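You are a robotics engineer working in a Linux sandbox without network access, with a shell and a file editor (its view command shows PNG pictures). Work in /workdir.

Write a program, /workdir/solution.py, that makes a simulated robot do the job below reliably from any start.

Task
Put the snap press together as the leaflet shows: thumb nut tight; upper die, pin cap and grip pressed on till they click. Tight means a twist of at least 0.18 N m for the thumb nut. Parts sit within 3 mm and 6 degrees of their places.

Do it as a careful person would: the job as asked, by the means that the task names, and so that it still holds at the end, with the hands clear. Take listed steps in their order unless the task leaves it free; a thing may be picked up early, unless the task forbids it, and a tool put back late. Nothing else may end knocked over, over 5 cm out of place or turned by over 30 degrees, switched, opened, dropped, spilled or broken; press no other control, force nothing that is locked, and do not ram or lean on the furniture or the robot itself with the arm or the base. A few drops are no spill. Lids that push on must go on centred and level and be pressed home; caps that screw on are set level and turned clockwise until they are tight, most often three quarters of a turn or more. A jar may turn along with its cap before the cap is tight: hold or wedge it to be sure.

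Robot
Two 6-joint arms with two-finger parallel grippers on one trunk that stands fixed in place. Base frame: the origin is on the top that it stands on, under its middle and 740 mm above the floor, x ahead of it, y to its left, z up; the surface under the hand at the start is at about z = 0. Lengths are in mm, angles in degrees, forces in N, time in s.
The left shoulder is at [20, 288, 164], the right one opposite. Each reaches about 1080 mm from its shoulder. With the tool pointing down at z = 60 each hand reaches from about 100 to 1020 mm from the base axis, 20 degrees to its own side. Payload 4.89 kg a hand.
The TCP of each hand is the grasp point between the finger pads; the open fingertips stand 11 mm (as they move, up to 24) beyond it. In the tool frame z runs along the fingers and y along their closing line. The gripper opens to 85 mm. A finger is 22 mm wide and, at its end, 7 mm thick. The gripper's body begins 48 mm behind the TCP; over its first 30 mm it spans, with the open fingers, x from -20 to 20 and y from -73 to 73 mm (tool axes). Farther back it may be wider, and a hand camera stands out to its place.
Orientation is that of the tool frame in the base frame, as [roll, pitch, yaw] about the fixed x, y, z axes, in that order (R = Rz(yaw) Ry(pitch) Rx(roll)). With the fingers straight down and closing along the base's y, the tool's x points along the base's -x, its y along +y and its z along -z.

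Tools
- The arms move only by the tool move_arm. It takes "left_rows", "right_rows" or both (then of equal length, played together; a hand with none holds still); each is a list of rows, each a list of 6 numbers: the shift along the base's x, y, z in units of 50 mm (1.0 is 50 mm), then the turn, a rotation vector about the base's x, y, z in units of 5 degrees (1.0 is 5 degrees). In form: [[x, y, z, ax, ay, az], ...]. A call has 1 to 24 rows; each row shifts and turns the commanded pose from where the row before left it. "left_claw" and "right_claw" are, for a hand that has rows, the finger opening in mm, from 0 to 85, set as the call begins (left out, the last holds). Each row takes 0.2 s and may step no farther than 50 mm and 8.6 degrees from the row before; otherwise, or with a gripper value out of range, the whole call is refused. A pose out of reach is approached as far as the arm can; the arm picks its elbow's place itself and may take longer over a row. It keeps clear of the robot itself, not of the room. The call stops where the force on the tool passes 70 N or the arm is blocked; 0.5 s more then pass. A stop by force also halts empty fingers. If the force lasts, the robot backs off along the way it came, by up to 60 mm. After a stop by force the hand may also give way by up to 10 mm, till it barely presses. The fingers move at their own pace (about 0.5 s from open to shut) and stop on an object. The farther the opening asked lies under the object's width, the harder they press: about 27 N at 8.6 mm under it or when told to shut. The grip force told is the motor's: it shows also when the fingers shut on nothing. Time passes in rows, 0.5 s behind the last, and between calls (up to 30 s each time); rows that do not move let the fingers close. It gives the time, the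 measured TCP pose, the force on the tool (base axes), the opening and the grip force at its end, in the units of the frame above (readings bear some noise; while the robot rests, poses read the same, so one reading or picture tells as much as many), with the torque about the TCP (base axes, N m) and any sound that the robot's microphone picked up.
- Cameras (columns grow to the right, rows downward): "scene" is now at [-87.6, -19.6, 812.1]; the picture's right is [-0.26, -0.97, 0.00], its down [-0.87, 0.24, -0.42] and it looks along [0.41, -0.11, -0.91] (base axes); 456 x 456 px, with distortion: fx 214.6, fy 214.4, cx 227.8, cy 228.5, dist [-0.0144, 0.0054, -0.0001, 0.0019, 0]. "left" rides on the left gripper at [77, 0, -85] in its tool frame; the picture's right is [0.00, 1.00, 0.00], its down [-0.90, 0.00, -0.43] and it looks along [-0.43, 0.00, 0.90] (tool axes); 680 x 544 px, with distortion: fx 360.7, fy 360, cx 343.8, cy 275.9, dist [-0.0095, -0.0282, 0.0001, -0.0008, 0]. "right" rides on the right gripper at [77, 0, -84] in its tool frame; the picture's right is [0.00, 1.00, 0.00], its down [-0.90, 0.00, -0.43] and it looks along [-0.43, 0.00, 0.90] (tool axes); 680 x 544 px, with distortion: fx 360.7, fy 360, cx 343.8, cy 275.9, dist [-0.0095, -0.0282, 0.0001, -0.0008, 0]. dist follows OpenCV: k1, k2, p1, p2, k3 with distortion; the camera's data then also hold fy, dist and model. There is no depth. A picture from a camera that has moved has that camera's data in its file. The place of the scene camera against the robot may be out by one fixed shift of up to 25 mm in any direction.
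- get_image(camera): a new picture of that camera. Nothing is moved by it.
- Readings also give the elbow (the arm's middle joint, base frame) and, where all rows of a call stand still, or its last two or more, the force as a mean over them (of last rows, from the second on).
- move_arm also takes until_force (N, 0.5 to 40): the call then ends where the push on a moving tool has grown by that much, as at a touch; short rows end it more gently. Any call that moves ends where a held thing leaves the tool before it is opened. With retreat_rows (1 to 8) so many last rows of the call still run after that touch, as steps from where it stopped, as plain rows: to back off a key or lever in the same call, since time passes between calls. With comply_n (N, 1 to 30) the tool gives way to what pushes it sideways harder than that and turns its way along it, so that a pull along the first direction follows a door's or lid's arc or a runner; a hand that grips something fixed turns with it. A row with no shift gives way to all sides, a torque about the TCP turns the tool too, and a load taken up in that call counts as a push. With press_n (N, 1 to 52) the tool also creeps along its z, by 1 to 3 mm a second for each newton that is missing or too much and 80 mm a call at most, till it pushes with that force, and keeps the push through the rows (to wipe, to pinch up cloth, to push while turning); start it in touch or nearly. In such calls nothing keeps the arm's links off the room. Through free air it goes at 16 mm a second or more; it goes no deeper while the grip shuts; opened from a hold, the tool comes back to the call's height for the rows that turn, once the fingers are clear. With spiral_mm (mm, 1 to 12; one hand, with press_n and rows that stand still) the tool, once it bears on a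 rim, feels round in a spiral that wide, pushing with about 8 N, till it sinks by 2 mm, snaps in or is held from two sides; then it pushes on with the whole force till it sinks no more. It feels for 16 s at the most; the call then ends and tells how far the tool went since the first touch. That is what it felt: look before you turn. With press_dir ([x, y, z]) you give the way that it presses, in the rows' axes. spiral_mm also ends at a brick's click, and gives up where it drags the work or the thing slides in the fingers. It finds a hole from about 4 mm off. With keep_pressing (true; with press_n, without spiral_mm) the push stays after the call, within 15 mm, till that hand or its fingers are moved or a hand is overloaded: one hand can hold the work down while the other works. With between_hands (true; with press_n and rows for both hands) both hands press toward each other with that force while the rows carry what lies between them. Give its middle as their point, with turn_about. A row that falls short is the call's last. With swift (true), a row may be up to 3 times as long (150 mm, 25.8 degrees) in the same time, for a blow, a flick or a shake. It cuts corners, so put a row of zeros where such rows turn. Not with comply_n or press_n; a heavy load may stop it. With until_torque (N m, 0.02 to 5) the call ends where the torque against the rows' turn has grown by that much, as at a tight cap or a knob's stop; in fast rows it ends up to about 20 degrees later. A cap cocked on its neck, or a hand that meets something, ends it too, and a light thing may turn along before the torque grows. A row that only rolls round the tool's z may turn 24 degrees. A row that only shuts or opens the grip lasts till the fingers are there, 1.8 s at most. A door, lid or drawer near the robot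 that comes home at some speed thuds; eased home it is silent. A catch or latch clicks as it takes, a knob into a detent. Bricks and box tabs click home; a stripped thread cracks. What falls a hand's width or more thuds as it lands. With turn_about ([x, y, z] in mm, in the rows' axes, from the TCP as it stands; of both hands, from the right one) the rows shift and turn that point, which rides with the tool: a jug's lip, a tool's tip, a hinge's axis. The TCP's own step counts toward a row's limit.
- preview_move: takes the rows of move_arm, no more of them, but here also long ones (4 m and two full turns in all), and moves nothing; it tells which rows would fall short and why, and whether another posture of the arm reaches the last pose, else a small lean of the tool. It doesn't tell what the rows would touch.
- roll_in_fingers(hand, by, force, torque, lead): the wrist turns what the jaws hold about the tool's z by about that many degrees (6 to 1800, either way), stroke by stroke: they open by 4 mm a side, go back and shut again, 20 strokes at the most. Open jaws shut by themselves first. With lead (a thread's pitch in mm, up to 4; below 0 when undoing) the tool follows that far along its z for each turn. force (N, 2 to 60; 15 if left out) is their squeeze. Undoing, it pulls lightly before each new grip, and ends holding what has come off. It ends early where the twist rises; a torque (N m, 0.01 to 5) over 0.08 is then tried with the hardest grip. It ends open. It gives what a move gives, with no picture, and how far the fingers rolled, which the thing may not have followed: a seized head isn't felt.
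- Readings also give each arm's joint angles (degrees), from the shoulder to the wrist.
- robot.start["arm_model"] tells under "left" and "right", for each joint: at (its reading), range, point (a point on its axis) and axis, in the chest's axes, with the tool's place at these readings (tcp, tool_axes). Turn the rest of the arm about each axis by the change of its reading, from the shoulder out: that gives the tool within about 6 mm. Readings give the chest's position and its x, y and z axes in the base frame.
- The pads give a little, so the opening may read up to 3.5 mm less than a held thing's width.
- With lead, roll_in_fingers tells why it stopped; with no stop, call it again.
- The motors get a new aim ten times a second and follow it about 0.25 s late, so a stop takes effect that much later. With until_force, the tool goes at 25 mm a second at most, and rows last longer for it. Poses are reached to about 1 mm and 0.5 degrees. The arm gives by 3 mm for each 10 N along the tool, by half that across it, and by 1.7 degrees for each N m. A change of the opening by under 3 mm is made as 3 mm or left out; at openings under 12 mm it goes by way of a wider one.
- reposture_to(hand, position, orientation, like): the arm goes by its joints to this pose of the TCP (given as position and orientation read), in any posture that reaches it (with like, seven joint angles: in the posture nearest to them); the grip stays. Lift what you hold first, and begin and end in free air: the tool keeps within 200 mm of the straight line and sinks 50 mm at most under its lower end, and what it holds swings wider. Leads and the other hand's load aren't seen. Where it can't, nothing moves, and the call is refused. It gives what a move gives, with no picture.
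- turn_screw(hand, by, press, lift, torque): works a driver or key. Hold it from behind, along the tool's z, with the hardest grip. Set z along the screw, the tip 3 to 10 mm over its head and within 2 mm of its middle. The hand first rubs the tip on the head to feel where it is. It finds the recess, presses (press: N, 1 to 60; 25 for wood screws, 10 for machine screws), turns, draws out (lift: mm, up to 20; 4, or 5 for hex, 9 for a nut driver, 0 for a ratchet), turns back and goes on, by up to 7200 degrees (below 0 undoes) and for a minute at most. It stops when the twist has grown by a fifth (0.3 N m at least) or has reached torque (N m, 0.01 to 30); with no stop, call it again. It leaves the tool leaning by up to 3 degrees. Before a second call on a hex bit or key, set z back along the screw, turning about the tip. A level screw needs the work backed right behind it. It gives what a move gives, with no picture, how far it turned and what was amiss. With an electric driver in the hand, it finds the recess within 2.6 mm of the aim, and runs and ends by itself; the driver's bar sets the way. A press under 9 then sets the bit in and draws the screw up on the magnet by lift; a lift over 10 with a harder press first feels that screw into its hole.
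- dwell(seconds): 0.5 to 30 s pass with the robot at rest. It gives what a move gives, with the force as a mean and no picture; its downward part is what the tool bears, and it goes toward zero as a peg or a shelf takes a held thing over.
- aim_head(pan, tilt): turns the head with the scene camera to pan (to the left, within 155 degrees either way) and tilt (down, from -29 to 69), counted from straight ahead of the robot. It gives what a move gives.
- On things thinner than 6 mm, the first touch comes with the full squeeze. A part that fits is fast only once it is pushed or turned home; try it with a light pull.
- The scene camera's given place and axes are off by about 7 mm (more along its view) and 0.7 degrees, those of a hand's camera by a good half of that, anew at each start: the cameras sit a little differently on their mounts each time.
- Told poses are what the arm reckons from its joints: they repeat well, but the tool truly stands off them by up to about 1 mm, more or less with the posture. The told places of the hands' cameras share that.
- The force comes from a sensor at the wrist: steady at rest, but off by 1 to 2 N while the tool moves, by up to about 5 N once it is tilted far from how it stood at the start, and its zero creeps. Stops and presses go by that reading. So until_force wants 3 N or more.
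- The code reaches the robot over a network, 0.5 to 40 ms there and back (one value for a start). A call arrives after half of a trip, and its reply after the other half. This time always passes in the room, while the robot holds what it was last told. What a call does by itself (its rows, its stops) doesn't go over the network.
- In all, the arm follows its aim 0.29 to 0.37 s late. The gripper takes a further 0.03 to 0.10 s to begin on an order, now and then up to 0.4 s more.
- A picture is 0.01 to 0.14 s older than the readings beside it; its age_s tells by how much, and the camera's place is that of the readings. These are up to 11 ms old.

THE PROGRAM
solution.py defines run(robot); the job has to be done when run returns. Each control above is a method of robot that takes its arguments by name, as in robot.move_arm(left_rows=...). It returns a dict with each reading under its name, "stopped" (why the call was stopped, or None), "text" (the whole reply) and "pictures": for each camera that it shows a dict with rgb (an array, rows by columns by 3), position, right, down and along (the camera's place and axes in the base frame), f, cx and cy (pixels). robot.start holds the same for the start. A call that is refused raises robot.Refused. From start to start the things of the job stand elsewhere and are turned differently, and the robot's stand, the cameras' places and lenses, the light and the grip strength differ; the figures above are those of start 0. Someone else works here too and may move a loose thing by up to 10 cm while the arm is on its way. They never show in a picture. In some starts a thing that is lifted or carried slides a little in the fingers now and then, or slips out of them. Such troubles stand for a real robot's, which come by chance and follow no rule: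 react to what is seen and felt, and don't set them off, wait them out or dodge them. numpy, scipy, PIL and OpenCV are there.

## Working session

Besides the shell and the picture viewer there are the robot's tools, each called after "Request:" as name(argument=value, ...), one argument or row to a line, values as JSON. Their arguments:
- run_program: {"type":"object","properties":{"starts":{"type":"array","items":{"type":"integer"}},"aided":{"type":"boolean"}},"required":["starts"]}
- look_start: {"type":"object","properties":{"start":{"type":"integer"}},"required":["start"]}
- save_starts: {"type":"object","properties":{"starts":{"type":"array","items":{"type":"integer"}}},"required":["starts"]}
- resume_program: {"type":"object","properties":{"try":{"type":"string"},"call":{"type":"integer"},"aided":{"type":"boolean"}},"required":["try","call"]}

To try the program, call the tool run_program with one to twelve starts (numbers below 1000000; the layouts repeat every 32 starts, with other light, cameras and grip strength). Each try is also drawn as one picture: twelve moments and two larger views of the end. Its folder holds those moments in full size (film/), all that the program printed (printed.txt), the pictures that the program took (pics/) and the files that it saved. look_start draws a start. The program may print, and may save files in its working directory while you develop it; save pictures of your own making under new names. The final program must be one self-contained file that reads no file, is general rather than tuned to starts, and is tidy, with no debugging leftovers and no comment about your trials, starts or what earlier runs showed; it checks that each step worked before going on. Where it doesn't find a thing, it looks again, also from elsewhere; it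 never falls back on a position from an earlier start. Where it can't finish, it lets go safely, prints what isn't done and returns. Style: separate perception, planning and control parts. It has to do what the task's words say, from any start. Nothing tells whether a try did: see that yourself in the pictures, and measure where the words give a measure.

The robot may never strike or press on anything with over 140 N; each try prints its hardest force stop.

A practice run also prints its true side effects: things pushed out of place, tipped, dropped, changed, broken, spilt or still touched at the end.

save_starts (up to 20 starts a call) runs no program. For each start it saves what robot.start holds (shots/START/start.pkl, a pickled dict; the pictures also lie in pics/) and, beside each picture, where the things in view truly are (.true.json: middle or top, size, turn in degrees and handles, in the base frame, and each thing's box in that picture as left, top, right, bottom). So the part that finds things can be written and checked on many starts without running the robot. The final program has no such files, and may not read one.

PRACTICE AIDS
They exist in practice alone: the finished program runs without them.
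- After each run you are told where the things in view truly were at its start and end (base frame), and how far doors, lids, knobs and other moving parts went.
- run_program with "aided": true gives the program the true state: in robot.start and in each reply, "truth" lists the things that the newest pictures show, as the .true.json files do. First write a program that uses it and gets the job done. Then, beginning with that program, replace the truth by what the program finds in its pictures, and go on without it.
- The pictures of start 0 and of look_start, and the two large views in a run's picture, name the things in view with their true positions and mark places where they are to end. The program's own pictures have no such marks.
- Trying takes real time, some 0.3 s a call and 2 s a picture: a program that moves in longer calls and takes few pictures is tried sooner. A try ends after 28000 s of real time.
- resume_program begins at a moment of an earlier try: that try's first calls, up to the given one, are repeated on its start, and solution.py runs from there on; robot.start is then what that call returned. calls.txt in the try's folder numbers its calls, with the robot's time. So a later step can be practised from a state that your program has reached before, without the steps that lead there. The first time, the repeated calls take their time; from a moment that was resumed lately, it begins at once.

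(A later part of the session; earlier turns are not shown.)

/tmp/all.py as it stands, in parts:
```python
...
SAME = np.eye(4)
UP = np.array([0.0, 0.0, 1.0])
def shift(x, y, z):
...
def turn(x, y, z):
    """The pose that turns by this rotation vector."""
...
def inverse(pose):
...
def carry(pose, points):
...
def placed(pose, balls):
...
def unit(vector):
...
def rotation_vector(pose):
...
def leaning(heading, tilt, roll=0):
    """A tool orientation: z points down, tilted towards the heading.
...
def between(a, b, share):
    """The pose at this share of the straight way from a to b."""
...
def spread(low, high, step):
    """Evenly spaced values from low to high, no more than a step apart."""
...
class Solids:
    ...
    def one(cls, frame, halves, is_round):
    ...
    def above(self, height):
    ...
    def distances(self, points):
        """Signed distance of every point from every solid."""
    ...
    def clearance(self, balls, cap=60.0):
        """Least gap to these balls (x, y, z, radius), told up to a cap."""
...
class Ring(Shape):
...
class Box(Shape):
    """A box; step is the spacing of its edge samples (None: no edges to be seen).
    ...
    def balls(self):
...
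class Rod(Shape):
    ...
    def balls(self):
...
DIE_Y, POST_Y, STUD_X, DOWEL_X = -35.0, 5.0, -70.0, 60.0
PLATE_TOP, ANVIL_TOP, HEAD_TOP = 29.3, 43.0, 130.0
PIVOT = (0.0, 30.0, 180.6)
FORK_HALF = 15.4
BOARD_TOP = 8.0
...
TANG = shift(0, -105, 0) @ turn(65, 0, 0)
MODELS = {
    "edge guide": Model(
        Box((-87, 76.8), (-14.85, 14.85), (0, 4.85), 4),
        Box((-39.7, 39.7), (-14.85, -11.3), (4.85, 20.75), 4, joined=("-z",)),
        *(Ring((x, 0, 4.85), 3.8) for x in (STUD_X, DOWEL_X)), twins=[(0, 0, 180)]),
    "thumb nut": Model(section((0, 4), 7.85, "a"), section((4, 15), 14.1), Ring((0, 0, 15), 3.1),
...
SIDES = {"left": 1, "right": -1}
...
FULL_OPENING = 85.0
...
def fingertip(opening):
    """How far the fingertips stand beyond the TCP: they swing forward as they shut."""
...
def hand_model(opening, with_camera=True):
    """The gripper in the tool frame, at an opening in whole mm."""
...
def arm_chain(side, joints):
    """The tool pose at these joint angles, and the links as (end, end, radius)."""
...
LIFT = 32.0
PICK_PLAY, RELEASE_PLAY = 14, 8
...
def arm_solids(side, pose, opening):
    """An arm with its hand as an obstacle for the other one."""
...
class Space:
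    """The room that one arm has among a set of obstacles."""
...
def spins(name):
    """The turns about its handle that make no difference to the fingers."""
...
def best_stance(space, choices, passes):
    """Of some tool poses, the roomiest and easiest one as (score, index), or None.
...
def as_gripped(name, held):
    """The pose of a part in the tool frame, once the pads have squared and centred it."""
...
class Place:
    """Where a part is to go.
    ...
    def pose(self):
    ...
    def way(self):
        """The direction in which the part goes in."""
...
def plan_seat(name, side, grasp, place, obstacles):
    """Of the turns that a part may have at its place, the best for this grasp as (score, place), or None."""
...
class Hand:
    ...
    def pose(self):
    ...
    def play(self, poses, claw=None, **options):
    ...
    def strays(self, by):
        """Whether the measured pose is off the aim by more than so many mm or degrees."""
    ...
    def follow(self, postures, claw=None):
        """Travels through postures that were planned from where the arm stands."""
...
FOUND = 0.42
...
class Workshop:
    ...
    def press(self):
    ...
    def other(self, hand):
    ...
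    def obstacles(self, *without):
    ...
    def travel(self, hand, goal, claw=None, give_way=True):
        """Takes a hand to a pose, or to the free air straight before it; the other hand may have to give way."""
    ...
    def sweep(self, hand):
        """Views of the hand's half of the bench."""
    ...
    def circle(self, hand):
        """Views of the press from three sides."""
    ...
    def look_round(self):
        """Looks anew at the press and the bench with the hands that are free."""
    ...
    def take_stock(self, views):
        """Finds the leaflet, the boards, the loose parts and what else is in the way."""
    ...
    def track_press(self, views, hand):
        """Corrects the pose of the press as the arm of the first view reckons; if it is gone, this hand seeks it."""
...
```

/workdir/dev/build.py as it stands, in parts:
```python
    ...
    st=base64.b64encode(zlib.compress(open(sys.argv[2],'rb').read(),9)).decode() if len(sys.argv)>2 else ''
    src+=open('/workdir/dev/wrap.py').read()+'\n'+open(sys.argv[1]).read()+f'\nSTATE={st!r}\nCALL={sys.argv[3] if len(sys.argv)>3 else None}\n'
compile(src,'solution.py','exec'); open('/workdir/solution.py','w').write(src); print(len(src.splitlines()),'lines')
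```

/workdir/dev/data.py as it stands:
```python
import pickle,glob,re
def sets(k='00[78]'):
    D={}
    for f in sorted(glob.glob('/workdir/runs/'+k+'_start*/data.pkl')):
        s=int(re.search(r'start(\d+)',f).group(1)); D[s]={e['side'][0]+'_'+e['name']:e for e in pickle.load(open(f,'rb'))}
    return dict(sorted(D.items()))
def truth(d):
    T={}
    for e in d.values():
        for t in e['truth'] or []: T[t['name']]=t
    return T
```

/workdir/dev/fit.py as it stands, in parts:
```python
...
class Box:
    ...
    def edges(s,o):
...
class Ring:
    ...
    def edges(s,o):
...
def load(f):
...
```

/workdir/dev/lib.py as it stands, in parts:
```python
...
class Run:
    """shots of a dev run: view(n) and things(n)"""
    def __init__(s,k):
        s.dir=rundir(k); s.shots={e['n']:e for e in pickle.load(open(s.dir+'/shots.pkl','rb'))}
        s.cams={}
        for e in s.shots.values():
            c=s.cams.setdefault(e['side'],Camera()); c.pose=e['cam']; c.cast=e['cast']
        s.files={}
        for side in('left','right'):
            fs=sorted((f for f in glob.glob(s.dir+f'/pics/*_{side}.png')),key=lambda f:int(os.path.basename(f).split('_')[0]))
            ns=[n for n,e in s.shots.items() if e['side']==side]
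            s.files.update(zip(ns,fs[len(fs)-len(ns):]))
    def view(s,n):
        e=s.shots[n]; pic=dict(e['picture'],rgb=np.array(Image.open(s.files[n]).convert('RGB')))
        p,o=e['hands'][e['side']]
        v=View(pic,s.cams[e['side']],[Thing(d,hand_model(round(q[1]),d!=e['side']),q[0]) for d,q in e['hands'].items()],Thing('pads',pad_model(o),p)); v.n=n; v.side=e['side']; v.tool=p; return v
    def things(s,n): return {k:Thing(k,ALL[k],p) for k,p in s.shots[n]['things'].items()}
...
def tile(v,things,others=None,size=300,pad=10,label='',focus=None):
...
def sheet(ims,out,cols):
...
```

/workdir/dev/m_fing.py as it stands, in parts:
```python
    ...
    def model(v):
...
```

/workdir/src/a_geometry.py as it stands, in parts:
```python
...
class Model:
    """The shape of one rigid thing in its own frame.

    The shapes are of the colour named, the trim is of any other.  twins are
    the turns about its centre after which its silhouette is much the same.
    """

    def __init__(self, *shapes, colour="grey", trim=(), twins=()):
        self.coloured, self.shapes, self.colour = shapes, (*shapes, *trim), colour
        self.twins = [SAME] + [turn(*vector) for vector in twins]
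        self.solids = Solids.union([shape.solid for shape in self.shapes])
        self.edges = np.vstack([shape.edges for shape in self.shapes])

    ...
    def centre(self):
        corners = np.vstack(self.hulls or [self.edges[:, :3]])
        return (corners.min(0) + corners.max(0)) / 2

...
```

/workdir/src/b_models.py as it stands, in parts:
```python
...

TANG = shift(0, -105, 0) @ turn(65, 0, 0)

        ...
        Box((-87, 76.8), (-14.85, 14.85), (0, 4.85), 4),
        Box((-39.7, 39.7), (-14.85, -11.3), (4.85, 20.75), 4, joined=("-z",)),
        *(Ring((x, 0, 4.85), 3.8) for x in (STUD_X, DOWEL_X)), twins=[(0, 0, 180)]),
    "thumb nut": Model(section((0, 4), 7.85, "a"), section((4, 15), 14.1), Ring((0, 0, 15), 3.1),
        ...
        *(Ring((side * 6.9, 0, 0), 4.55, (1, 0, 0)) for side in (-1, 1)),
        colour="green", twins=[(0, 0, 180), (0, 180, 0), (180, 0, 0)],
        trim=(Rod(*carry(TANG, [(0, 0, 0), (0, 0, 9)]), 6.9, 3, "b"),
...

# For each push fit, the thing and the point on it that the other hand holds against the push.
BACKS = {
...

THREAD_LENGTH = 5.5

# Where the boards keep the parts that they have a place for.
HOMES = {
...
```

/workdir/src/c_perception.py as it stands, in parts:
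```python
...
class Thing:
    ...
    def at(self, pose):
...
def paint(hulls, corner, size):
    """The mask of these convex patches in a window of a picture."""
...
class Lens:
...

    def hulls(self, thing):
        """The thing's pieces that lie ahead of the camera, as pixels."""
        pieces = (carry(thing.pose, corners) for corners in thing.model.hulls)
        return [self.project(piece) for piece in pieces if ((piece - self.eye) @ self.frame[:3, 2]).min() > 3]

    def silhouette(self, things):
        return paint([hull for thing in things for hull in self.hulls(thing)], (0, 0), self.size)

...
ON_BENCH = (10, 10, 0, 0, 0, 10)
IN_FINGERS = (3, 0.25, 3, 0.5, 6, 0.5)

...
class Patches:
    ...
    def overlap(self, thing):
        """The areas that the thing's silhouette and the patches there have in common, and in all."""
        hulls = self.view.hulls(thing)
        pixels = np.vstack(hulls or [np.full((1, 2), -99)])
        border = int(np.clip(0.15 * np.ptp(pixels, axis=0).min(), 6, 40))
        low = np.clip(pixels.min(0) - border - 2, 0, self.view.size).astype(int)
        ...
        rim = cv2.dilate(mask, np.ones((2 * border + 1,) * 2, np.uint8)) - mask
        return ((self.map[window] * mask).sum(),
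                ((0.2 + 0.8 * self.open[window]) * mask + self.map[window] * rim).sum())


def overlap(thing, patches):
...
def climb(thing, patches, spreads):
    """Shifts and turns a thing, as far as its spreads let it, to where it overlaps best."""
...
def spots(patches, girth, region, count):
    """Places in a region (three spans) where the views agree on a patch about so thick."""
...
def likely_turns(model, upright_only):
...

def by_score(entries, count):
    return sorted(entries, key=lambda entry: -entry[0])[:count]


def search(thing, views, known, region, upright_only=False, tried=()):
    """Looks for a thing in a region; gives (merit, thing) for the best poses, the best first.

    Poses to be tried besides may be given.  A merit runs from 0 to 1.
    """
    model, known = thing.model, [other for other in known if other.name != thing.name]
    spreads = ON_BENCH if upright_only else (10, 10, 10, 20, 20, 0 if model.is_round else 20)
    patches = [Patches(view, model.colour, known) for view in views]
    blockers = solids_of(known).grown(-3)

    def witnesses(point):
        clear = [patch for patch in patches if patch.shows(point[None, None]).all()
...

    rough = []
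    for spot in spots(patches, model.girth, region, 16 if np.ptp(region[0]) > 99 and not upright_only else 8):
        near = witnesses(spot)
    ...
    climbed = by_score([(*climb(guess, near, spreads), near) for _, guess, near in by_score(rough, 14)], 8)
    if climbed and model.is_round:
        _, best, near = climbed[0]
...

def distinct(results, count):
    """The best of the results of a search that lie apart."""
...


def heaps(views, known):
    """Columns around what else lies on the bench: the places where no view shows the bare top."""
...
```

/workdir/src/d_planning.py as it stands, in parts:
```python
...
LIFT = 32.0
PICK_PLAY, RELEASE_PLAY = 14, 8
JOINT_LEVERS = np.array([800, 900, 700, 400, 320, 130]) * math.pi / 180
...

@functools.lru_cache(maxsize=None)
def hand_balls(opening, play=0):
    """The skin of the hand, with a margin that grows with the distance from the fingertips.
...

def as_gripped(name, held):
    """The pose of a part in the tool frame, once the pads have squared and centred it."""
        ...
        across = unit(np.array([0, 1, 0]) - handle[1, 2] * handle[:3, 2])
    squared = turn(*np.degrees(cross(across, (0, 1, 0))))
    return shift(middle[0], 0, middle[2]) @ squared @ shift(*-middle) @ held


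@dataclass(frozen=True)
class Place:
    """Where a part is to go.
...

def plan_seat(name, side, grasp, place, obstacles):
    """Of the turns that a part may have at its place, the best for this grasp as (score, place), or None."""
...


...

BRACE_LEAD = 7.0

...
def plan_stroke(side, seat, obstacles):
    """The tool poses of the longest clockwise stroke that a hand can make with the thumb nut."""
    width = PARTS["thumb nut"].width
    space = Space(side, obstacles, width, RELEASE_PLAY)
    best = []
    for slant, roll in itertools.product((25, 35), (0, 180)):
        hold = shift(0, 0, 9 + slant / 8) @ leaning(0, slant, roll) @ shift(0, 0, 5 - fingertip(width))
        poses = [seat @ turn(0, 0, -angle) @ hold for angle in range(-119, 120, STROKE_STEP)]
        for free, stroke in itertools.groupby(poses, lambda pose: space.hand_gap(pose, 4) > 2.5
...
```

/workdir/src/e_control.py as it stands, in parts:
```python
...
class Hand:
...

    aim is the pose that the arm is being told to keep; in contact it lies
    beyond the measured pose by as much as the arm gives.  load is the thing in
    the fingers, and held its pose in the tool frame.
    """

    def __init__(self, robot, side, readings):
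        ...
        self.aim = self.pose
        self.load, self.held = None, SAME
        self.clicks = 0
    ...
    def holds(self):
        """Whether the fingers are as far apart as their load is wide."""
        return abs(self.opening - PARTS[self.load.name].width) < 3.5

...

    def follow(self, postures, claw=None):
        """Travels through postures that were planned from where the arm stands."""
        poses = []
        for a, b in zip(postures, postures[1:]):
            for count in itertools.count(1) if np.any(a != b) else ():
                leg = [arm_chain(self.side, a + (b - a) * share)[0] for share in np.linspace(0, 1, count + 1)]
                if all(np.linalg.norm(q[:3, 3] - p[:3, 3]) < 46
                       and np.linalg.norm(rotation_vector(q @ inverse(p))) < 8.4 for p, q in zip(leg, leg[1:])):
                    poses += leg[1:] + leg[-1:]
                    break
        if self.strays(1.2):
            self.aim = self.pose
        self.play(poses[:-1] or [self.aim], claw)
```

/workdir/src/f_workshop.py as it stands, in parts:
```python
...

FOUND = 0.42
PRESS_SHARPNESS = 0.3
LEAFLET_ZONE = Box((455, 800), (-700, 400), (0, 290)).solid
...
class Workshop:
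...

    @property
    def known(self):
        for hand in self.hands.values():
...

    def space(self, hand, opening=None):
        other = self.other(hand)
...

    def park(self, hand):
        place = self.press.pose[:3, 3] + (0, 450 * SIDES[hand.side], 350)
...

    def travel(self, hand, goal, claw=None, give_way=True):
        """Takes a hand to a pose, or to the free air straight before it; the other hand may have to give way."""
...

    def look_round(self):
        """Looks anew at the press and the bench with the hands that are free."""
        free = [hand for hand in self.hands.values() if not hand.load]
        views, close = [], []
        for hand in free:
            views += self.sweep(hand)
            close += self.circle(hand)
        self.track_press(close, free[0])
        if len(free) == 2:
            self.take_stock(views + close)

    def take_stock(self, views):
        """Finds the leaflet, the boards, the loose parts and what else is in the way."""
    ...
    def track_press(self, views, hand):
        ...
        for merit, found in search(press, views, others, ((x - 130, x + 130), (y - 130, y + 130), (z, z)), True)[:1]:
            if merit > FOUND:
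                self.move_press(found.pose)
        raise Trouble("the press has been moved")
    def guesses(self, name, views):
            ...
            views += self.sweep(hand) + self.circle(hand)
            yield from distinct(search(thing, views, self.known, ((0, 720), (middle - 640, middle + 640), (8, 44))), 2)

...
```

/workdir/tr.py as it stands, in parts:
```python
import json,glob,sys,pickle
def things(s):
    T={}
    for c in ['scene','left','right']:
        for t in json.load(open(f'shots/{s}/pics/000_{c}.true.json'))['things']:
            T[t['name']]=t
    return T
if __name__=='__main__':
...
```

```bash
cd /workdir; cat > /tmp/t34.py <<'EOF'
exec(open('/workdir/dev/lib.py').read())
R=Run('038_start6'); ns=[n for n in sorted(R.shots) if 139<n<=164]; print(ns)
ims=[]
for n in ns:
    T=R.things(n); v=R.view(n)
    ims.append(tile(v,[T['thumb nut'],T['press'],T['edge guide']],size=500,pad=45,label=f'{n}{v.side}',focus=T['thumb nut']))
sheet(ims,'/tmp/o.png',3)
EOF
OMP_NUM_THREADS=1 python3 /tmp/t34.py
```

```text
[144, 148, 151, 156, 160, 164]
```

View /tmp/o.png

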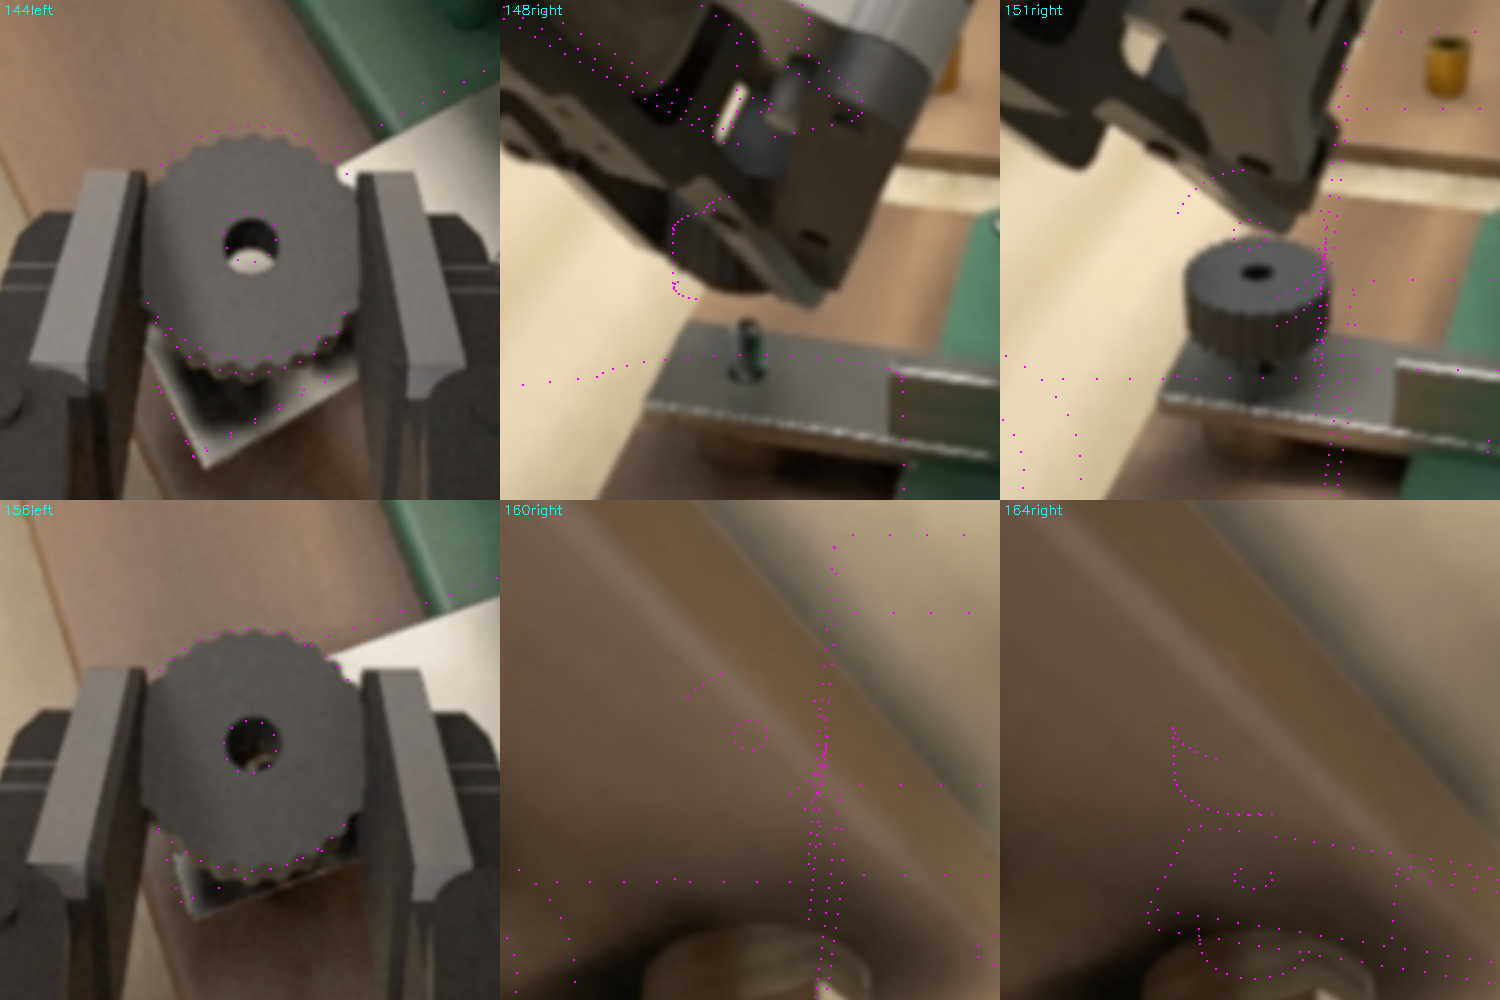

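```bash
cd /workdir; python3 - <<'EOF'
s=open('dev/lib.py').read()
old=s[s.index("        s.files={}\n"):s.index("    def view(s,n):")]
new='''        import json
        s.files={}; fs=sorted(glob.glob(s.dir+'/pics/*.png'),key=lambda f:int(os.path.basename(f).split('_')[0]))
        pos={f:np.array(json.load(open(f[:-4]+'.json'))['position']) for f in fs}; last=-1
        for n,e in sorted(s.shots.items()):
            for k in range(last+1,len(fs)):
                if e['side'] in os.path.basename(fs[k]) and np.abs(pos[fs[k]]-e['picture']['position']).max()<.06 and not os.path.basename(fs[k]).startswith('000'): s.files[n]=fs[k]; last=k; break
'''
open('dev/lib.py','w').write(s.replace(old,new))
EOF
ls runs/038_start6/pics | head -8; OMP_NUM_THREADS=1 python3 /tmp/t34.py
```

```text
000_left.json
000_left.png
000_right.json
000_right.png
000_scene.json
000_scene.png
005_left.json
005_left.png
[144, 148, 151, 156, 160, 164]
```

View /tmp/o.png

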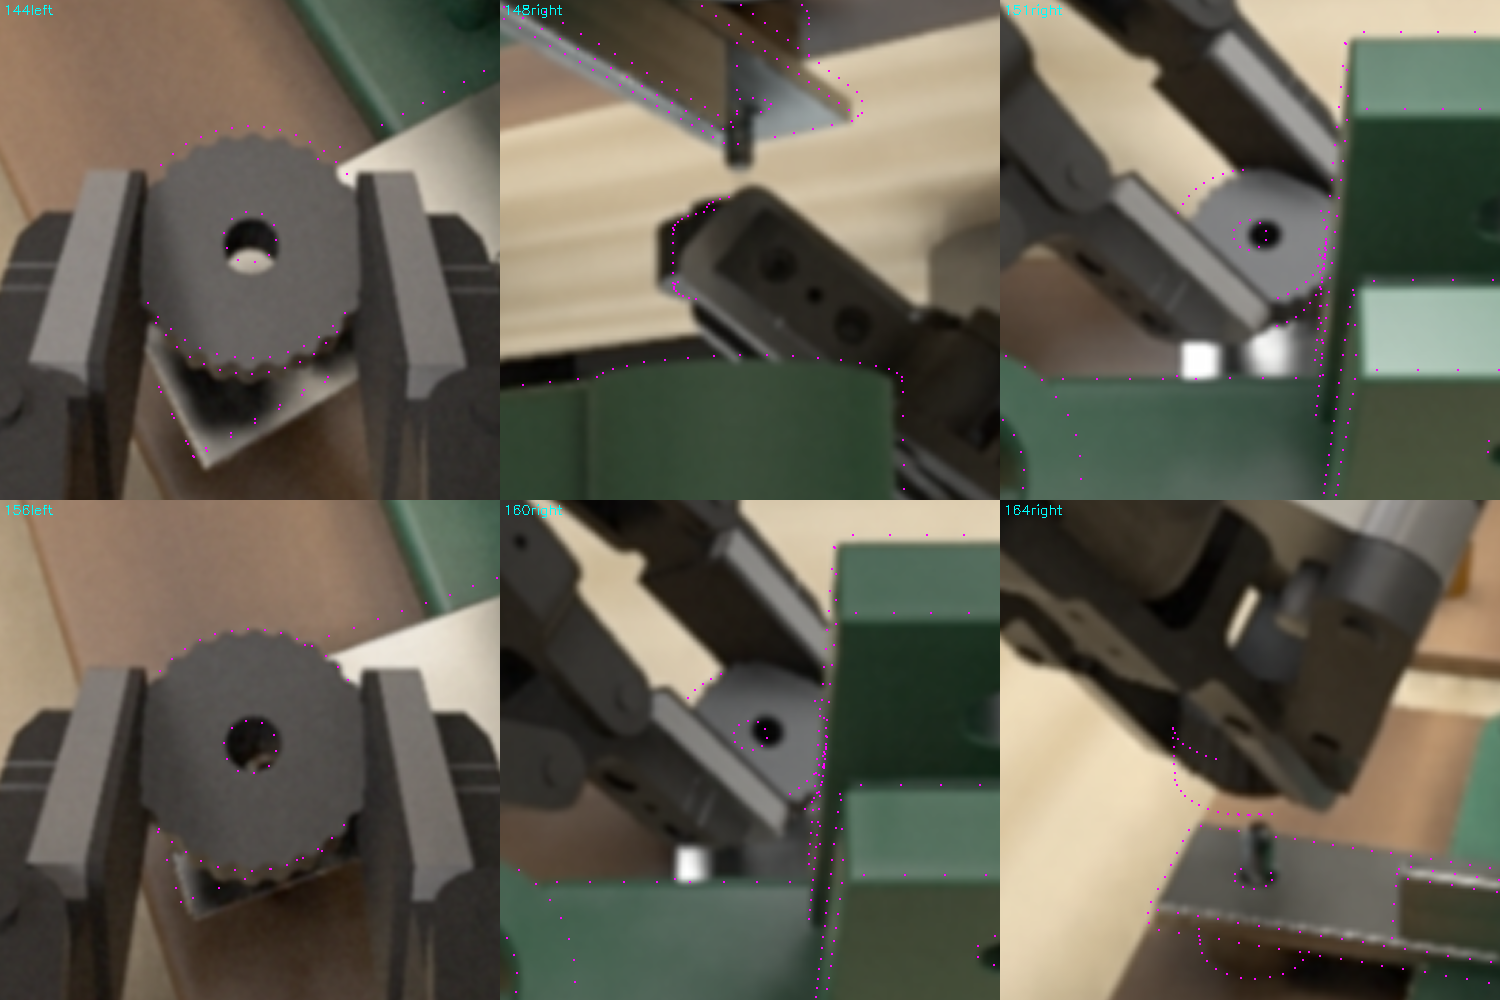

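```bash
cd /workdir; cp -r src /tmp/src_bak3; python3 - <<'EOF'
import re
def sub(f,old,new,count=1):
    s=open(f).read(); assert old in s,(f,old[:60]); open(f,'w').write(s.replace(old,new,count))
def cut(f,a,b,new):
    s=open(f).read(); i=s.index(a); j=s.index(b,i) if b else len(s); open(f,'w').write(s[:i]+new+s[j:])
A,B,C,D,E,F,G=(f'src/{n}.py' for n in('a_geometry','b_models','c_perception','d_planning','e_control','f_workshop','g_job'))

# ---- models
cut(B,'@dataclass(frozen=True)\nclass Part:','# For each push fit','''@dataclass(frozen=True, eq=False)
class Handle:
    """Where the fingers can hold a part.

    That is on a stretch (span) of the frame's z axis, closing along its y on
    that width.  slant is the best angle between the fingers and the frame's -z,
    and flaw tells how much worse the handle serves than the part's best one.
    """
    span: tuple
    width: float
    slant: float
    frame: np.ndarray = field(default_factory=lambda: SAME)
    flaw: float = 0.0


class Part:
    """A part of the kit: seat is its pose on its host, and lead how far before that it is still clear of it."""

    def __init__(self, host, seat, lead, *handles):
        self.host, self.seat, self.lead, self.handles = host, seat, lead, handles


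PARTS = {
    "edge guide": Part("press", shift(0, POST_Y, 30), 24,
                       Handle((42, 82), 29.7, 70, shift(0, 0, 3) @ turn(0, -90, 0)),
                       Handle((42, 74), 29.7, 70, shift(0, 0, 3) @ turn(0, 90, 0)),
                       *(Handle((-5, 38), 4, 70, shift(0, -13.1, 17) @ turn(0, end, 0), 0.2) for end in (-90, 90))),
    "thumb nut": Part("press", shift(STUD_X, POST_Y, 35), 13, Handle((4, 15), 28, 20)),
    "lower die": Part("press", shift(0, DIE_Y, ANVIL_TOP - 11), 16, Handle((11, 22), 19, 50)),
    "guide bushing": Part("press", shift(0, DIE_Y, HEAD_TOP - 28), 33,
                          Handle((28, 37), 30.5, 0), Handle((3, 26), 20, 90, flaw=0.3)),
    "return spring": Part("guide bushing", shift(0, 0, 32), 10, Handle((10, 25.4), 20.5, 0)),
    "ram": Part("guide bushing", shift(0, 0, -22), 85, Handle((80, 88), 25, 0), Handle((35, 75), 13.8, 90, flaw=0.3)),
    "upper die": Part("ram", shift(0, 0, 6) @ turn(180, 0, 0), 8.5, Handle((0, 14), 14, 130)),
    "press lever": Part("press", shift(*PIVOT), 31, Handle((35, 100), 13.8, 90, turn(90, 0, 0) @ turn(0, 0, 90)),
                        Handle((35, 103), 19.6, 90, turn(90, 0, 0), 0.3)),
    "pivot pin": Part("press", shift(*PIVOT) @ turn(0, -90, 0) @ shift(0, 0, FORK_HALF - 40), 45,
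                      Handle((40, 51.5), 19, 40)),
    "pin cap": Part("pivot pin", shift(0, 0, 8.2) @ turn(180, 0, 0), 13, Handle((2, 12.5), 20, 40)),
    "lever grip": Part("press lever", TANG @ shift(0, 0, 9), 54, Handle((25, 64), 23, 60)),
}

''')
sub(B,'''        Box((-39.7, 39.7), (-14.85, -11.3), (4.85, 20.75), 4, joined=("-z",)),
        *(Ring((x, 0, 4.85), 3.8) for x in (STUD_X, DOWEL_X)), twins=[(0, 0, 180)]),''',
'''        *(Ring((x, 0, 4.85), 3.8) for x in (STUD_X, DOWEL_X)), twins=[(0, 0, 180)],
        mirrors=(Box((-39.7, 39.7), (-14.85, -11.3), (4.85, 20.75), 4, joined=("-z",)),)),''')
sub(B,'THREAD_LENGTH = 5.5\n','THREAD_LENGTH = 5.5\nKNURL = PARTS["thumb nut"].handles[0]\n')
cut(A,'''    The shapes are of the colour named''','''        self.twins =''','''    The shapes are of the colour named, the trim is of any other, and mirrors
    may or may not show it.  twins are the turns about its centre after which
    its silhouette is much the same.
    """

    def __init__(self, *shapes, colour="grey", trim=(), mirrors=(), twins=()):
        self.coloured, self.shapes, self.colour = (*shapes, *mirrors), (*shapes, *mirrors, *trim), colour
        self.mirrors = [shape.corners for shape in mirrors]
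''')

# ---- perception
sub(C,'''    def hulls(self, thing):
        """The thing's pieces that lie ahead of the camera, as pixels."""
        pieces = (carry(thing.pose, corners) for corners in thing.model.hulls)
''','''    def hulls(self, pose, pieces):
        """The convex pieces of a thing at this pose that lie ahead of the camera, as pixels."""
        pieces = (carry(pose, corners) for corners in pieces)
''')
sub(C,'''        return paint([hull for thing in things for hull in self.hulls(thing)], (0, 0), self.size)''',
'''        return paint([hull for thing in things for hull in self.hulls(thing.pose, thing.model.hulls)],
                     (0, 0), self.size)''')
sub(C,'hulls = self.view.hulls(thing)','hulls = self.view.hulls(thing.pose, thing.model.hulls)')
sub(C,'''        return ((self.map[window] * mask).sum(),
                ((0.2 + 0.8 * self.open[window]) * mask + self.map[window] * rim).sum())''',
'''        shown = self.map[window]
        due = np.where(paint(self.view.hulls(thing.pose, thing.model.mirrors), low, high - low),
                       np.maximum(shown, 0.2), 0.2 + 0.8 * self.open[window])
        return (shown * mask).sum(), (due * mask + shown * rim).sum()''')
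cut(C,'def by_score(','def search(','''def by_score(entries, count):
    return sorted(entries, key=lambda entry: -entry[0])[:count]


def varied(entries, count, crowd):
    """The best of some entries (score, thing, ...), with no more than a crowd of them at one place."""
    kept = []
    for entry in by_score(entries, len(entries)):
        apart = [np.linalg.norm(entry[1].centre - other[1].centre) for other in kept]
        if sum(distance < 20 + entry[1].model.radius / 3 for distance in apart) < crowd:
            kept.append(entry)
    return kept[:count]


''')
cut(C,'    rough = []\n    for spot in spots(','    if climbed and model.is_round','''    rough, wide = [], np.ptp(region[0]) > 99 and not upright_only
    for spot in spots(patches, model.girth, region, 16 if wide else 8):
        near = witnesses(spot)
        guesses = (thing.at(shift(*spot) @ turned @ shift(*-model.centre))
                   for turned in likely_turns(model, upright_only))
        rough += by_score(((overlap(guess, near), guess, near) for guess in guesses), 3 if wide else 6)
    climbed = varied([(*climb(guess, near, spreads), near) for _, guess, near in by_score(rough, 30 if wide else 14)],
                     9, 3 if wide else 8)
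''')
cut(C,'def distinct(','def heaps(','''def candidates(results, count):
    """The things at the most promising places that a search has given."""
    return [thing for merit, thing in varied(results, count, 1) if merit > 0.25]


''')
sub(C,'IN_FINGERS = (3, 0.25, 3, 0.5, 6, 0.5)','IN_FINGERS = (2, 0.25, 2, 0.5, 2, 0.5)')
EOF
grep -n "def search" -A48 src/c_perception.py | head -70
```

```text
435:def search(thing, views, known, region, upright_only=False, tried=()):
436-    """Looks for a thing in a region; gives (merit, thing) for the best poses, the best first.
437-
438-    Poses to be tried besides may be given.  A merit runs from 0 to 1.
439-    """
440-    model, known = thing.model, [other for other in known if other.name != thing.name]
441-    spreads = ON_BENCH if upright_only else (10, 10, 10, 20, 20, 0 if model.is_round else 20)
442-    patches = [Patches(view, model.colour, known) for view in views]
443-    blockers = solids_of(known).grown(-3)
444-
445-    def witnesses(point):
446-        clear = [patch for patch in patches if patch.shows(point[None, None]).all()
447-                 and (upright_only or not blockers.hide(point[None] + 5 * UP, patch.view.eye).all())]
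448-        return sorted(clear, key=lambda patch: np.linalg.norm(patch.view.eye - point))[:4] or patches
449-
450-    rough, wide = [], np.ptp(region[0]) > 99 and not upright_only
451-    for spot in spots(patches, model.girth, region, 16 if wide else 8):
452-        near = witnesses(spot)
453-        guesses = (thing.at(shift(*spot) @ turned @ shift(*-model.centre))
454-                   for turned in likely_turns(model, upright_only))
455-        rough += by_score(((overlap(guess, near), guess, near) for guess in guesses), 3 if wide else 6)
456-    climbed = varied([(*climb(guess, near, spreads), near) for _, guess, near in by_score(rough, 30 if wide else 14)],
457-                     9, 3 if wide else 8)
458-    if climbed and model.is_round:
459-        _, best, near = climbed[0]
460-        for axis in (UP, best.pose[:3, 2] * (1, 1, 0) + 1e-6):
461-            level = thing.at(shift(*best.centre) @ pointing(axis) @ shift(*-model.centre))
462-            climbed.append((*climb(level, near, spreads[:3]), near))
463-    results = []
464-    for _, guess, near in climbed + [(0, thing.at(pose), witnesses(thing.at(pose).centre)) for pose in tried]:
465-        for twin in map(guess.about_centre, model.twins):
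466-            seen = sightings(twin, [patch.view for patch in near], known)
467-            stands = model.is_round and twin.is_level and abs(twin.pose[2, 2]) > 0.5
468-            fit(seen, [(twin, (10, 10, 10, 0, 0, 0) if stands else spreads)], (8, 5, 4, 3, 2))
469-            stayed = any(twin.is_near(pose, 5, 5) for pose in tried)
470-            sunk = 0 if upright_only or stayed else -(blockers + FLOOR).clearance(twin.balls, 0)
471-            askew = 0.25 < abs(twin.pose[2, 2]) < 0.98
472-            merit = (overlap(twin, near) + 2 * sharpness(seen)) / 3
473-            results.append((merit - 0.02 * sunk - 0.03 * askew + 0.02 * stands + 0.04 * stayed, twin))
474-    return by_score(results, len(results))
475-
476-
477-def candidates(results, count):
478-    """The things at the most promising places that a search has given."""
479-    return [thing for merit, thing in varied(results, count, 1) if merit > 0.25]
480-
481-
482-def heaps(views, known):
483-    """Columns around what else lies on the bench: the places where no view shows the bare top."""
```

```bash
cd /workdir; cat > dev/ed.py <<'EOF'
import re
def sub(f,old,new,count=1):
    s=open(f).read(); assert old in s,(f,old[:60]); open(f,'w').write(s.replace(old,new,count))
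def cut(f,a,b,new):
    s=open(f).read(); i=s.index(a); j=s.index(b,i+1) if b else len(s); open(f,'w').write(s[:i]+new+s[j:])
A,B,C,D,E,F,G=(f'/workdir/src/{n}.py' for n in('a_geometry','b_models','c_perception','d_planning','e_control','f_workshop','g_job'))
W='/workdir/dev/wrap.py'
EOF
python3 - <<'EOF'
exec(open('/workdir/dev/ed.py').read())
sub(A,'(*shapes, *mirrors), (*shapes, *mirrors, *trim), colour','(*mirrors, *shapes), (*mirrors, *shapes, *trim), colour')
sub(A,'corners = np.vstack(self.hulls or [self.edges[:, :3]])','corners = np.vstack(self.hulls[len(self.mirrors):] or [self.edges[:, :3]])')
sub(B,'''*(Ring((x, 0, 4.85), 3.8) for x in (STUD_X, DOWEL_X)), twins=[(0, 0, 180)],''','''*(Ring((x, 0, z), 3.8) for x in (STUD_X, DOWEL_X) for z in (0, 4.85)), twins=HALF_TURNS,''')
sub(B,'twins=[(0, 0, 180), (0, 180, 0), (180, 0, 0)],','twins=HALF_TURNS,')
sub(B,'TANG = shift','HALF_TURNS = (0, 0, 180), (0, 180, 0), (180, 0, 0)\nTANG = shift')

sub(D,'PICK_PLAY, RELEASE_PLAY = 14, 8','PICK_PLAY, RELEASE_PLAY = 11, 8')
cut(D,'@functools.lru_cache(maxsize=None)\ndef grasps(','@functools.lru_cache(maxsize=None)\ndef spins','''def grasps_on(model, handle):
    """The ways to hold a part by one handle, as (quality, tool pose in the handle's frame)."""
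    tip, hand = fingertip(handle.width), hand_model(round(handle.width + 4)).solids
    first, last = handle.span
    line = np.outer(np.arange(first + 0.25, last, 0.5), UP)
    skin, centre = placed(inverse(handle.frame), model.balls), carry(inverse(handle.frame), model.centre)
    heights = spread(first - 3, last + 6, max(min(2.5, model.radius / 8), (last - first) / 6))
    found = {}
    for slant, height, depth in itertools.product(range(0, 151, 10), heights, (-3.5, -2, 0, 1.5, 3, 5.5, 8, 11, 15)):
        grasp = shift(0, 0, height) @ leaning(0, slant) @ shift(0, 0, depth - tip)
        across, _, along = carry(inverse(grasp), line).T
        on_pad = (np.abs(across) < 10) & (along < tip - 1) & (along > tip - 30)
        length = 0.5 * on_pad.sum()
        if length >= 4 and hand.clearance(placed(inverse(grasp), skin), 1) > 0:
            inset = np.minimum(10 - np.abs(across[on_pad]), tip - 1 - along[on_pad]).max()
            leverage = 0 if model.is_round else abs(line[on_pad, 2].mean() - centre[2])
            quality = (min(length / min(last - first, 18), 1) + 0.6 * min(inset / 7, 1) - handle.flaw
                       - abs(slant - handle.slant) / 120 - 0.01 * abs(across[on_pad].mean()) - 0.004 * (depth + leverage))
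            found[slant, round(grasp[0, 3]), round(grasp[2, 3])] = quality, grasp
    return found.values()


@functools.lru_cache(maxsize=None)
def grasps(name):
    """The ways to hold a part, the best first, as (quality, handle, tool poses on the part that differ in no way
    that matters to its place)."""
    found = []
    for handle in PARTS[name].handles:
        for (quality, hold), roll in itertools.product(grasps_on(MODELS[name], handle), (SAME, turn(0, 0, 180))):
            poses = handle.frame @ spins(name) @ hold @ roll
            found += [(quality, handle, alike) for alike in ([poses] if MODELS[name].is_round else poses[:, None])]
    return by_score(found, len(found))


''')
cut(D,'def as_gripped(','    squared =','''def as_gripped(model, handle, held):
    """The pose of a part in the tool frame, once the pads have squared and centred it."""
    frame = held @ handle.frame
    middle = carry(frame, (0, 0, np.clip(carry(inverse(frame), (0, 0, 17))[2], *handle.span)))
    across = frame[:3, 1] * np.sign(frame[1, 1])
    if model.is_round:
        across = unit(np.array([0, 1, 0]) - frame[1, 2] * frame[:3, 2])
''')
cut(D,'def plan_seat(','BRACE_LEAD = 7.0','''def plan_seat(name, side, handle, grasp, place, obstacles):
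    """Of the turns that a part may have at its place, the best for this grasp as (score, place), or None."""
    if side not in place.helpers:
        return None
    seats = place.pose @ (spins(name) if MODELS[name].is_round else SAME[None])
    way_in = [between(SAME, place.poised @ inverse(place.pose), share) for share in (0.5, 1)]
    space = Space(side, obstacles + place.helpers[side], handle.width, RELEASE_PLAY)
    stance = best_stance(space, seats @ grasp, way_in)
    return stance and (stance[0], place.at(seats[stance[1]]))


class Transfer:
    """The ways in which one hand can bring a part to a place."""

    def __init__(self, name, side, place, obstacles):
        self.side, self.options = side, grasps(name)
        self.spaces = {handle: Space(side, obstacles, handle.width, PICK_PLAY) for handle in PARTS[name].handles}
        self.setting = functools.cache(
            lambda k: plan_seat(name, side, self.options[k][1], self.options[k][2][0], place, obstacles))

    def grasp_at(self, pose):
        """The best handle and grasp (a tool pose on the part) if the part lies at this pose, or None."""
        best, best_score = None, -math.inf
        for k, (quality, handle, choices) in enumerate(self.options):
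            if quality + 1.75 < best_score:
                break
            if (pose @ choices)[:, 2, 2].min() > 0.1:
                continue
            setting = self.setting(k)
            if setting is not None and quality + setting[0] + 0.9 > best_score:
                taking = best_stance(self.spaces[handle], pose @ choices, [shift(0, 0, LIFT)])
                if taking is not None and quality + setting[0] + taking[0] > best_score:
                    best, best_score = (handle, choices[taking[1]]), quality + setting[0] + taking[0]
        return best


def stopovers(thing, press, boards, obstacles):
    """Yields places on the boards, then on the bench, where there is room to lay a part down."""
    lying = thing.at(turn(0, 90, 0) if thing.model.is_round else SAME)
    foot = np.append(lying.centre[:2], lying.balls[:, 2].min() - 1.5)
    areas = [(board, (-70, 70), ys, BOARD_TOP) for board in boards for ys in ((0, 60), (-60, 0))]
    areas += [(press, (-100, 120), (150 * side, 480 * side), 0) for side in (1, -1)]
    areas.sort(key=lambda area: np.linalg.norm(carry(area[0].pose, (0, np.mean(area[2]), 0)) - thing.centre))
    for host, xs, ys, level in sorted(areas, key=lambda area: area[0] is press):
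        tall = obstacles.above(level + 2)
        spots = np.array(list(itertools.product(spread(*xs, 10), spread(*ys, 10), [level])))
        rooms = [min(tall.clearance(placed(host.pose @ shift(*spot), BALL), 90), 90) for spot in spots]
        for yaw in (90, 45, 135, 270, 315, 225, 0, 180):
            seat = shift(*spots[np.argmax(rooms)]) @ turn(0, 0, yaw) @ shift(*-foot) @ lying.pose
            if tall.clearance(thing.at(host.pose @ seat).balls) > 8:
                yield Place(host, seat, 8 * UP)


def rested(thing, obstacles):
    """The pose of a thing when it is set exactly on what it is close above."""
    gap = obstacles.clearance(thing.balls)
    return shift(0, 0, -gap) @ thing.pose if abs(gap) < 2 else thing.pose


def plan_move(thing, place, spots, obstacles):
    """The side, handle, grasp and goal for the next move of a part, or None.

    obstacles holds what is in the way of each arm, the better placed one first.
    The goal is the place asked for or, if no grasp serves both for taking and
    for setting the part, one of the spots from which one does.
    """
    onward = [Transfer(thing.name, side, place, solids) for side, solids in obstacles.items()]
    ground = obstacles["left"]
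    lies = rested(thing, ground)
    for transfer in onward:
        if grasp := transfer.grasp_at(lies):
            return transfer.side, *grasp, place
    useful = (spot for spot in spots
              if any(transfer.grasp_at(rested(thing.at(spot.pose), ground)) for transfer in onward))
    for spot in itertools.islice(useful, 12):
        for side, solids in obstacles.items():
            if grasp := Transfer(thing.name, side, spot, solids).grasp_at(lies):
                return side, *grasp, spot
    return None


''')
sub(D,'''        rooms = [min(tall.clearance(placed(host.pose @ shift(*spot), BALL), 90), 90) for spot in spots]
''','''        spot = spots[tall.distances(carry(host.pose, spots)).min(0).argmax()]
''')
sub(D,'shift(*spots[np.argmax(rooms)])','shift(*spot)')
sub(D,'''    width = PARTS["thumb nut"].width
    space = Space(side, obstacles, width, RELEASE_PLAY)''','''    space = Space(side, obstacles, KNURL.width, RELEASE_PLAY)''')
sub(D,'5 - fingertip(width))\n        poses = [seat','5 - fingertip(KNURL.width))\n        poses = [seat')

# ---- control
sub(E,'''load is the thing in
    the fingers, and held its pose in the tool frame.''','''load is the thing in
    the fingers, held its pose in the tool frame, and width how wide it is there.''')
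sub(E,'self.load, self.held = None, SAME','self.load, self.handle, self.held = None, None, SAME')
sub(E,'held its pose in the tool frame, and width how wide it is there.','handle where they hold it, and held its pose in the tool frame.')
sub(E,'PARTS[self.load.name].width) < 3.5','self.handle.width) < 3.5')
cut(E,'    @property\n    def torque','    @property\n    def holds','')
cut(E,'    def follow(',None,'''    def follow(self, postures, claw=None):
        """Travels through postures that were planned from where the arm stands."""
        if self.strays(1.2):
            self.aim = self.pose
        poses = [self.aim]
        for a, b in zip(postures, postures[1:]):
            for count in range(1, 200) if np.any(a != b) else ():
                leg = [arm_chain(self.side, a + (b - a) * step / count)[0] for step in range(1, count + 1)]
                if all(np.linalg.norm(q[:3, 3] - p[:3, 3]) < 46
                       and np.linalg.norm(rotation_vector(q @ inverse(p))) < 8.4 for p, q in zip(poses[-1:] + leg, leg)):
                    poses += leg + leg[-1:]
                    break
        self.play(poses[1:-1] or poses, claw)
''')

# ---- workshop
cut(F,'    def park(','    def travel(','''    def parking(self, hand):
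        """The tool pose at which a hand is out of the other one's way."""
        return shift(500, self.press.pose[1, 3] + 430 * SIDES[hand.side], 400) @ leaning(180, 0)

    def park(self, hand):
        self.travel(hand, self.parking(hand), give_way=False)

''')
sub(F,'''    def space(self, hand, opening=None):''','''    def lasting_obstacles(self, hand, *without):
        """What is in a hand's way even when the other one has made room."""
        other = self.other(hand)
        return self.obstacles(*without) + arm_solids(other.side, self.parking(other), FULL_OPENING)

    def stopovers(self, thing):
        return stopovers(thing, self.press, self.boards, self.obstacles(thing))

    def space(self, hand, opening=None):''')
cut(F,'    def look_round(','    def take_stock','''    def look_round(self):
        """Looks anew at the press and the bench."""
        views, close = [], []
        for hand in self.hands.values():
            views += self.sweep(hand)
            close += self.circle(hand)
        self.track_press(close, self.hands["right"])
        self.take_stock(views + close)

''')
sub(F,'distinct(','candidates(',9)
sub(F,'(8, 44))), 2)','(8, 44))), 3)')
sub(F,'''            yield from candidates(search(thing, views, self.known, ((0, 720), (middle - 640, middle + 640), (8, 44))), 3)''',
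'''            everywhere = (0, 720), (middle - 640, middle + 640), (8, 44)
            yield from candidates(search(thing, views, self.known, everywhere), 3)''')
sub(F,'if merit > FOUND:\n                    self.things[name] = guess','if merit > (FOUND if guess.model.is_round else FOUND_FLAT):\n                    self.things[name] = guess')
sub(F,'FOUND = 0.42\n','FOUND, FOUND_FLAT = 0.42, 0.56\n')
EOF
grep -n "search 0" runs/038_start[167]/log.txt | grep -E "lever c|guide c" | cut -c1-150
```

```text
runs/038_start1/log.txt:6:#40 t50   search 0.70 edge guide c[ 346.62 -309.53   27.34] ax[-0.01 -0.01  1.  ] err[ 2.62 -0.53 -1.66] tilt 0 5s
runs/038_start1/log.txt:13:#46 t89   search 0.67 edge guide c[ 345.1  -309.54   29.47] ax[0. 0. 1.] err[ 1.1  -0.54  0.47] tilt 0 3s
runs/038_start1/log.txt:143:#419 t726   search 0.63 press lever c[ 423.   -265.52   27.63] ax[-0.01  0.01  1.  ] err[  3.    25.48 -12.37] tilt 65 2s
runs/038_start6/log.txt:6:#40 t51   search 0.68 edge guide c[ 374.11 -298.3    29.12] ax[-0.05 -0.03  1.  ] err[-1.89  1.7   0.12] tilt 0 8s
runs/038_start6/log.txt:13:#46 t88   search 0.75 edge guide c[ 374.94 -297.73   28.87] ax[-0.01  0.    1.  ] err[-1.06  2.27 -0.13] tilt 0 4s
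runs/038_start6/log.txt:141:#523 t958   search 0.70 press lever c[ 413.78 -253.23   27.81] ax[-0.01  0.    1.  ] err[ -1.22  26.77 -12.19] tilt 65 2s
runs/038_start7/log.txt:6:#40 t52   search 0.69 edge guide c[ 340.42 -250.33   27.28] ax[-0.01 -0.    1.  ] err[ 0.42 -0.33 -1.72] tilt 0 9s
runs/038_start7/log.txt:13:#46 t89   search 0.72 edge guide c[ 340.19 -249.01   27.37] ax[-0.02 -0.01  1.  ] err[ 0.19  0.99 -1.63] tilt 0 3s
```

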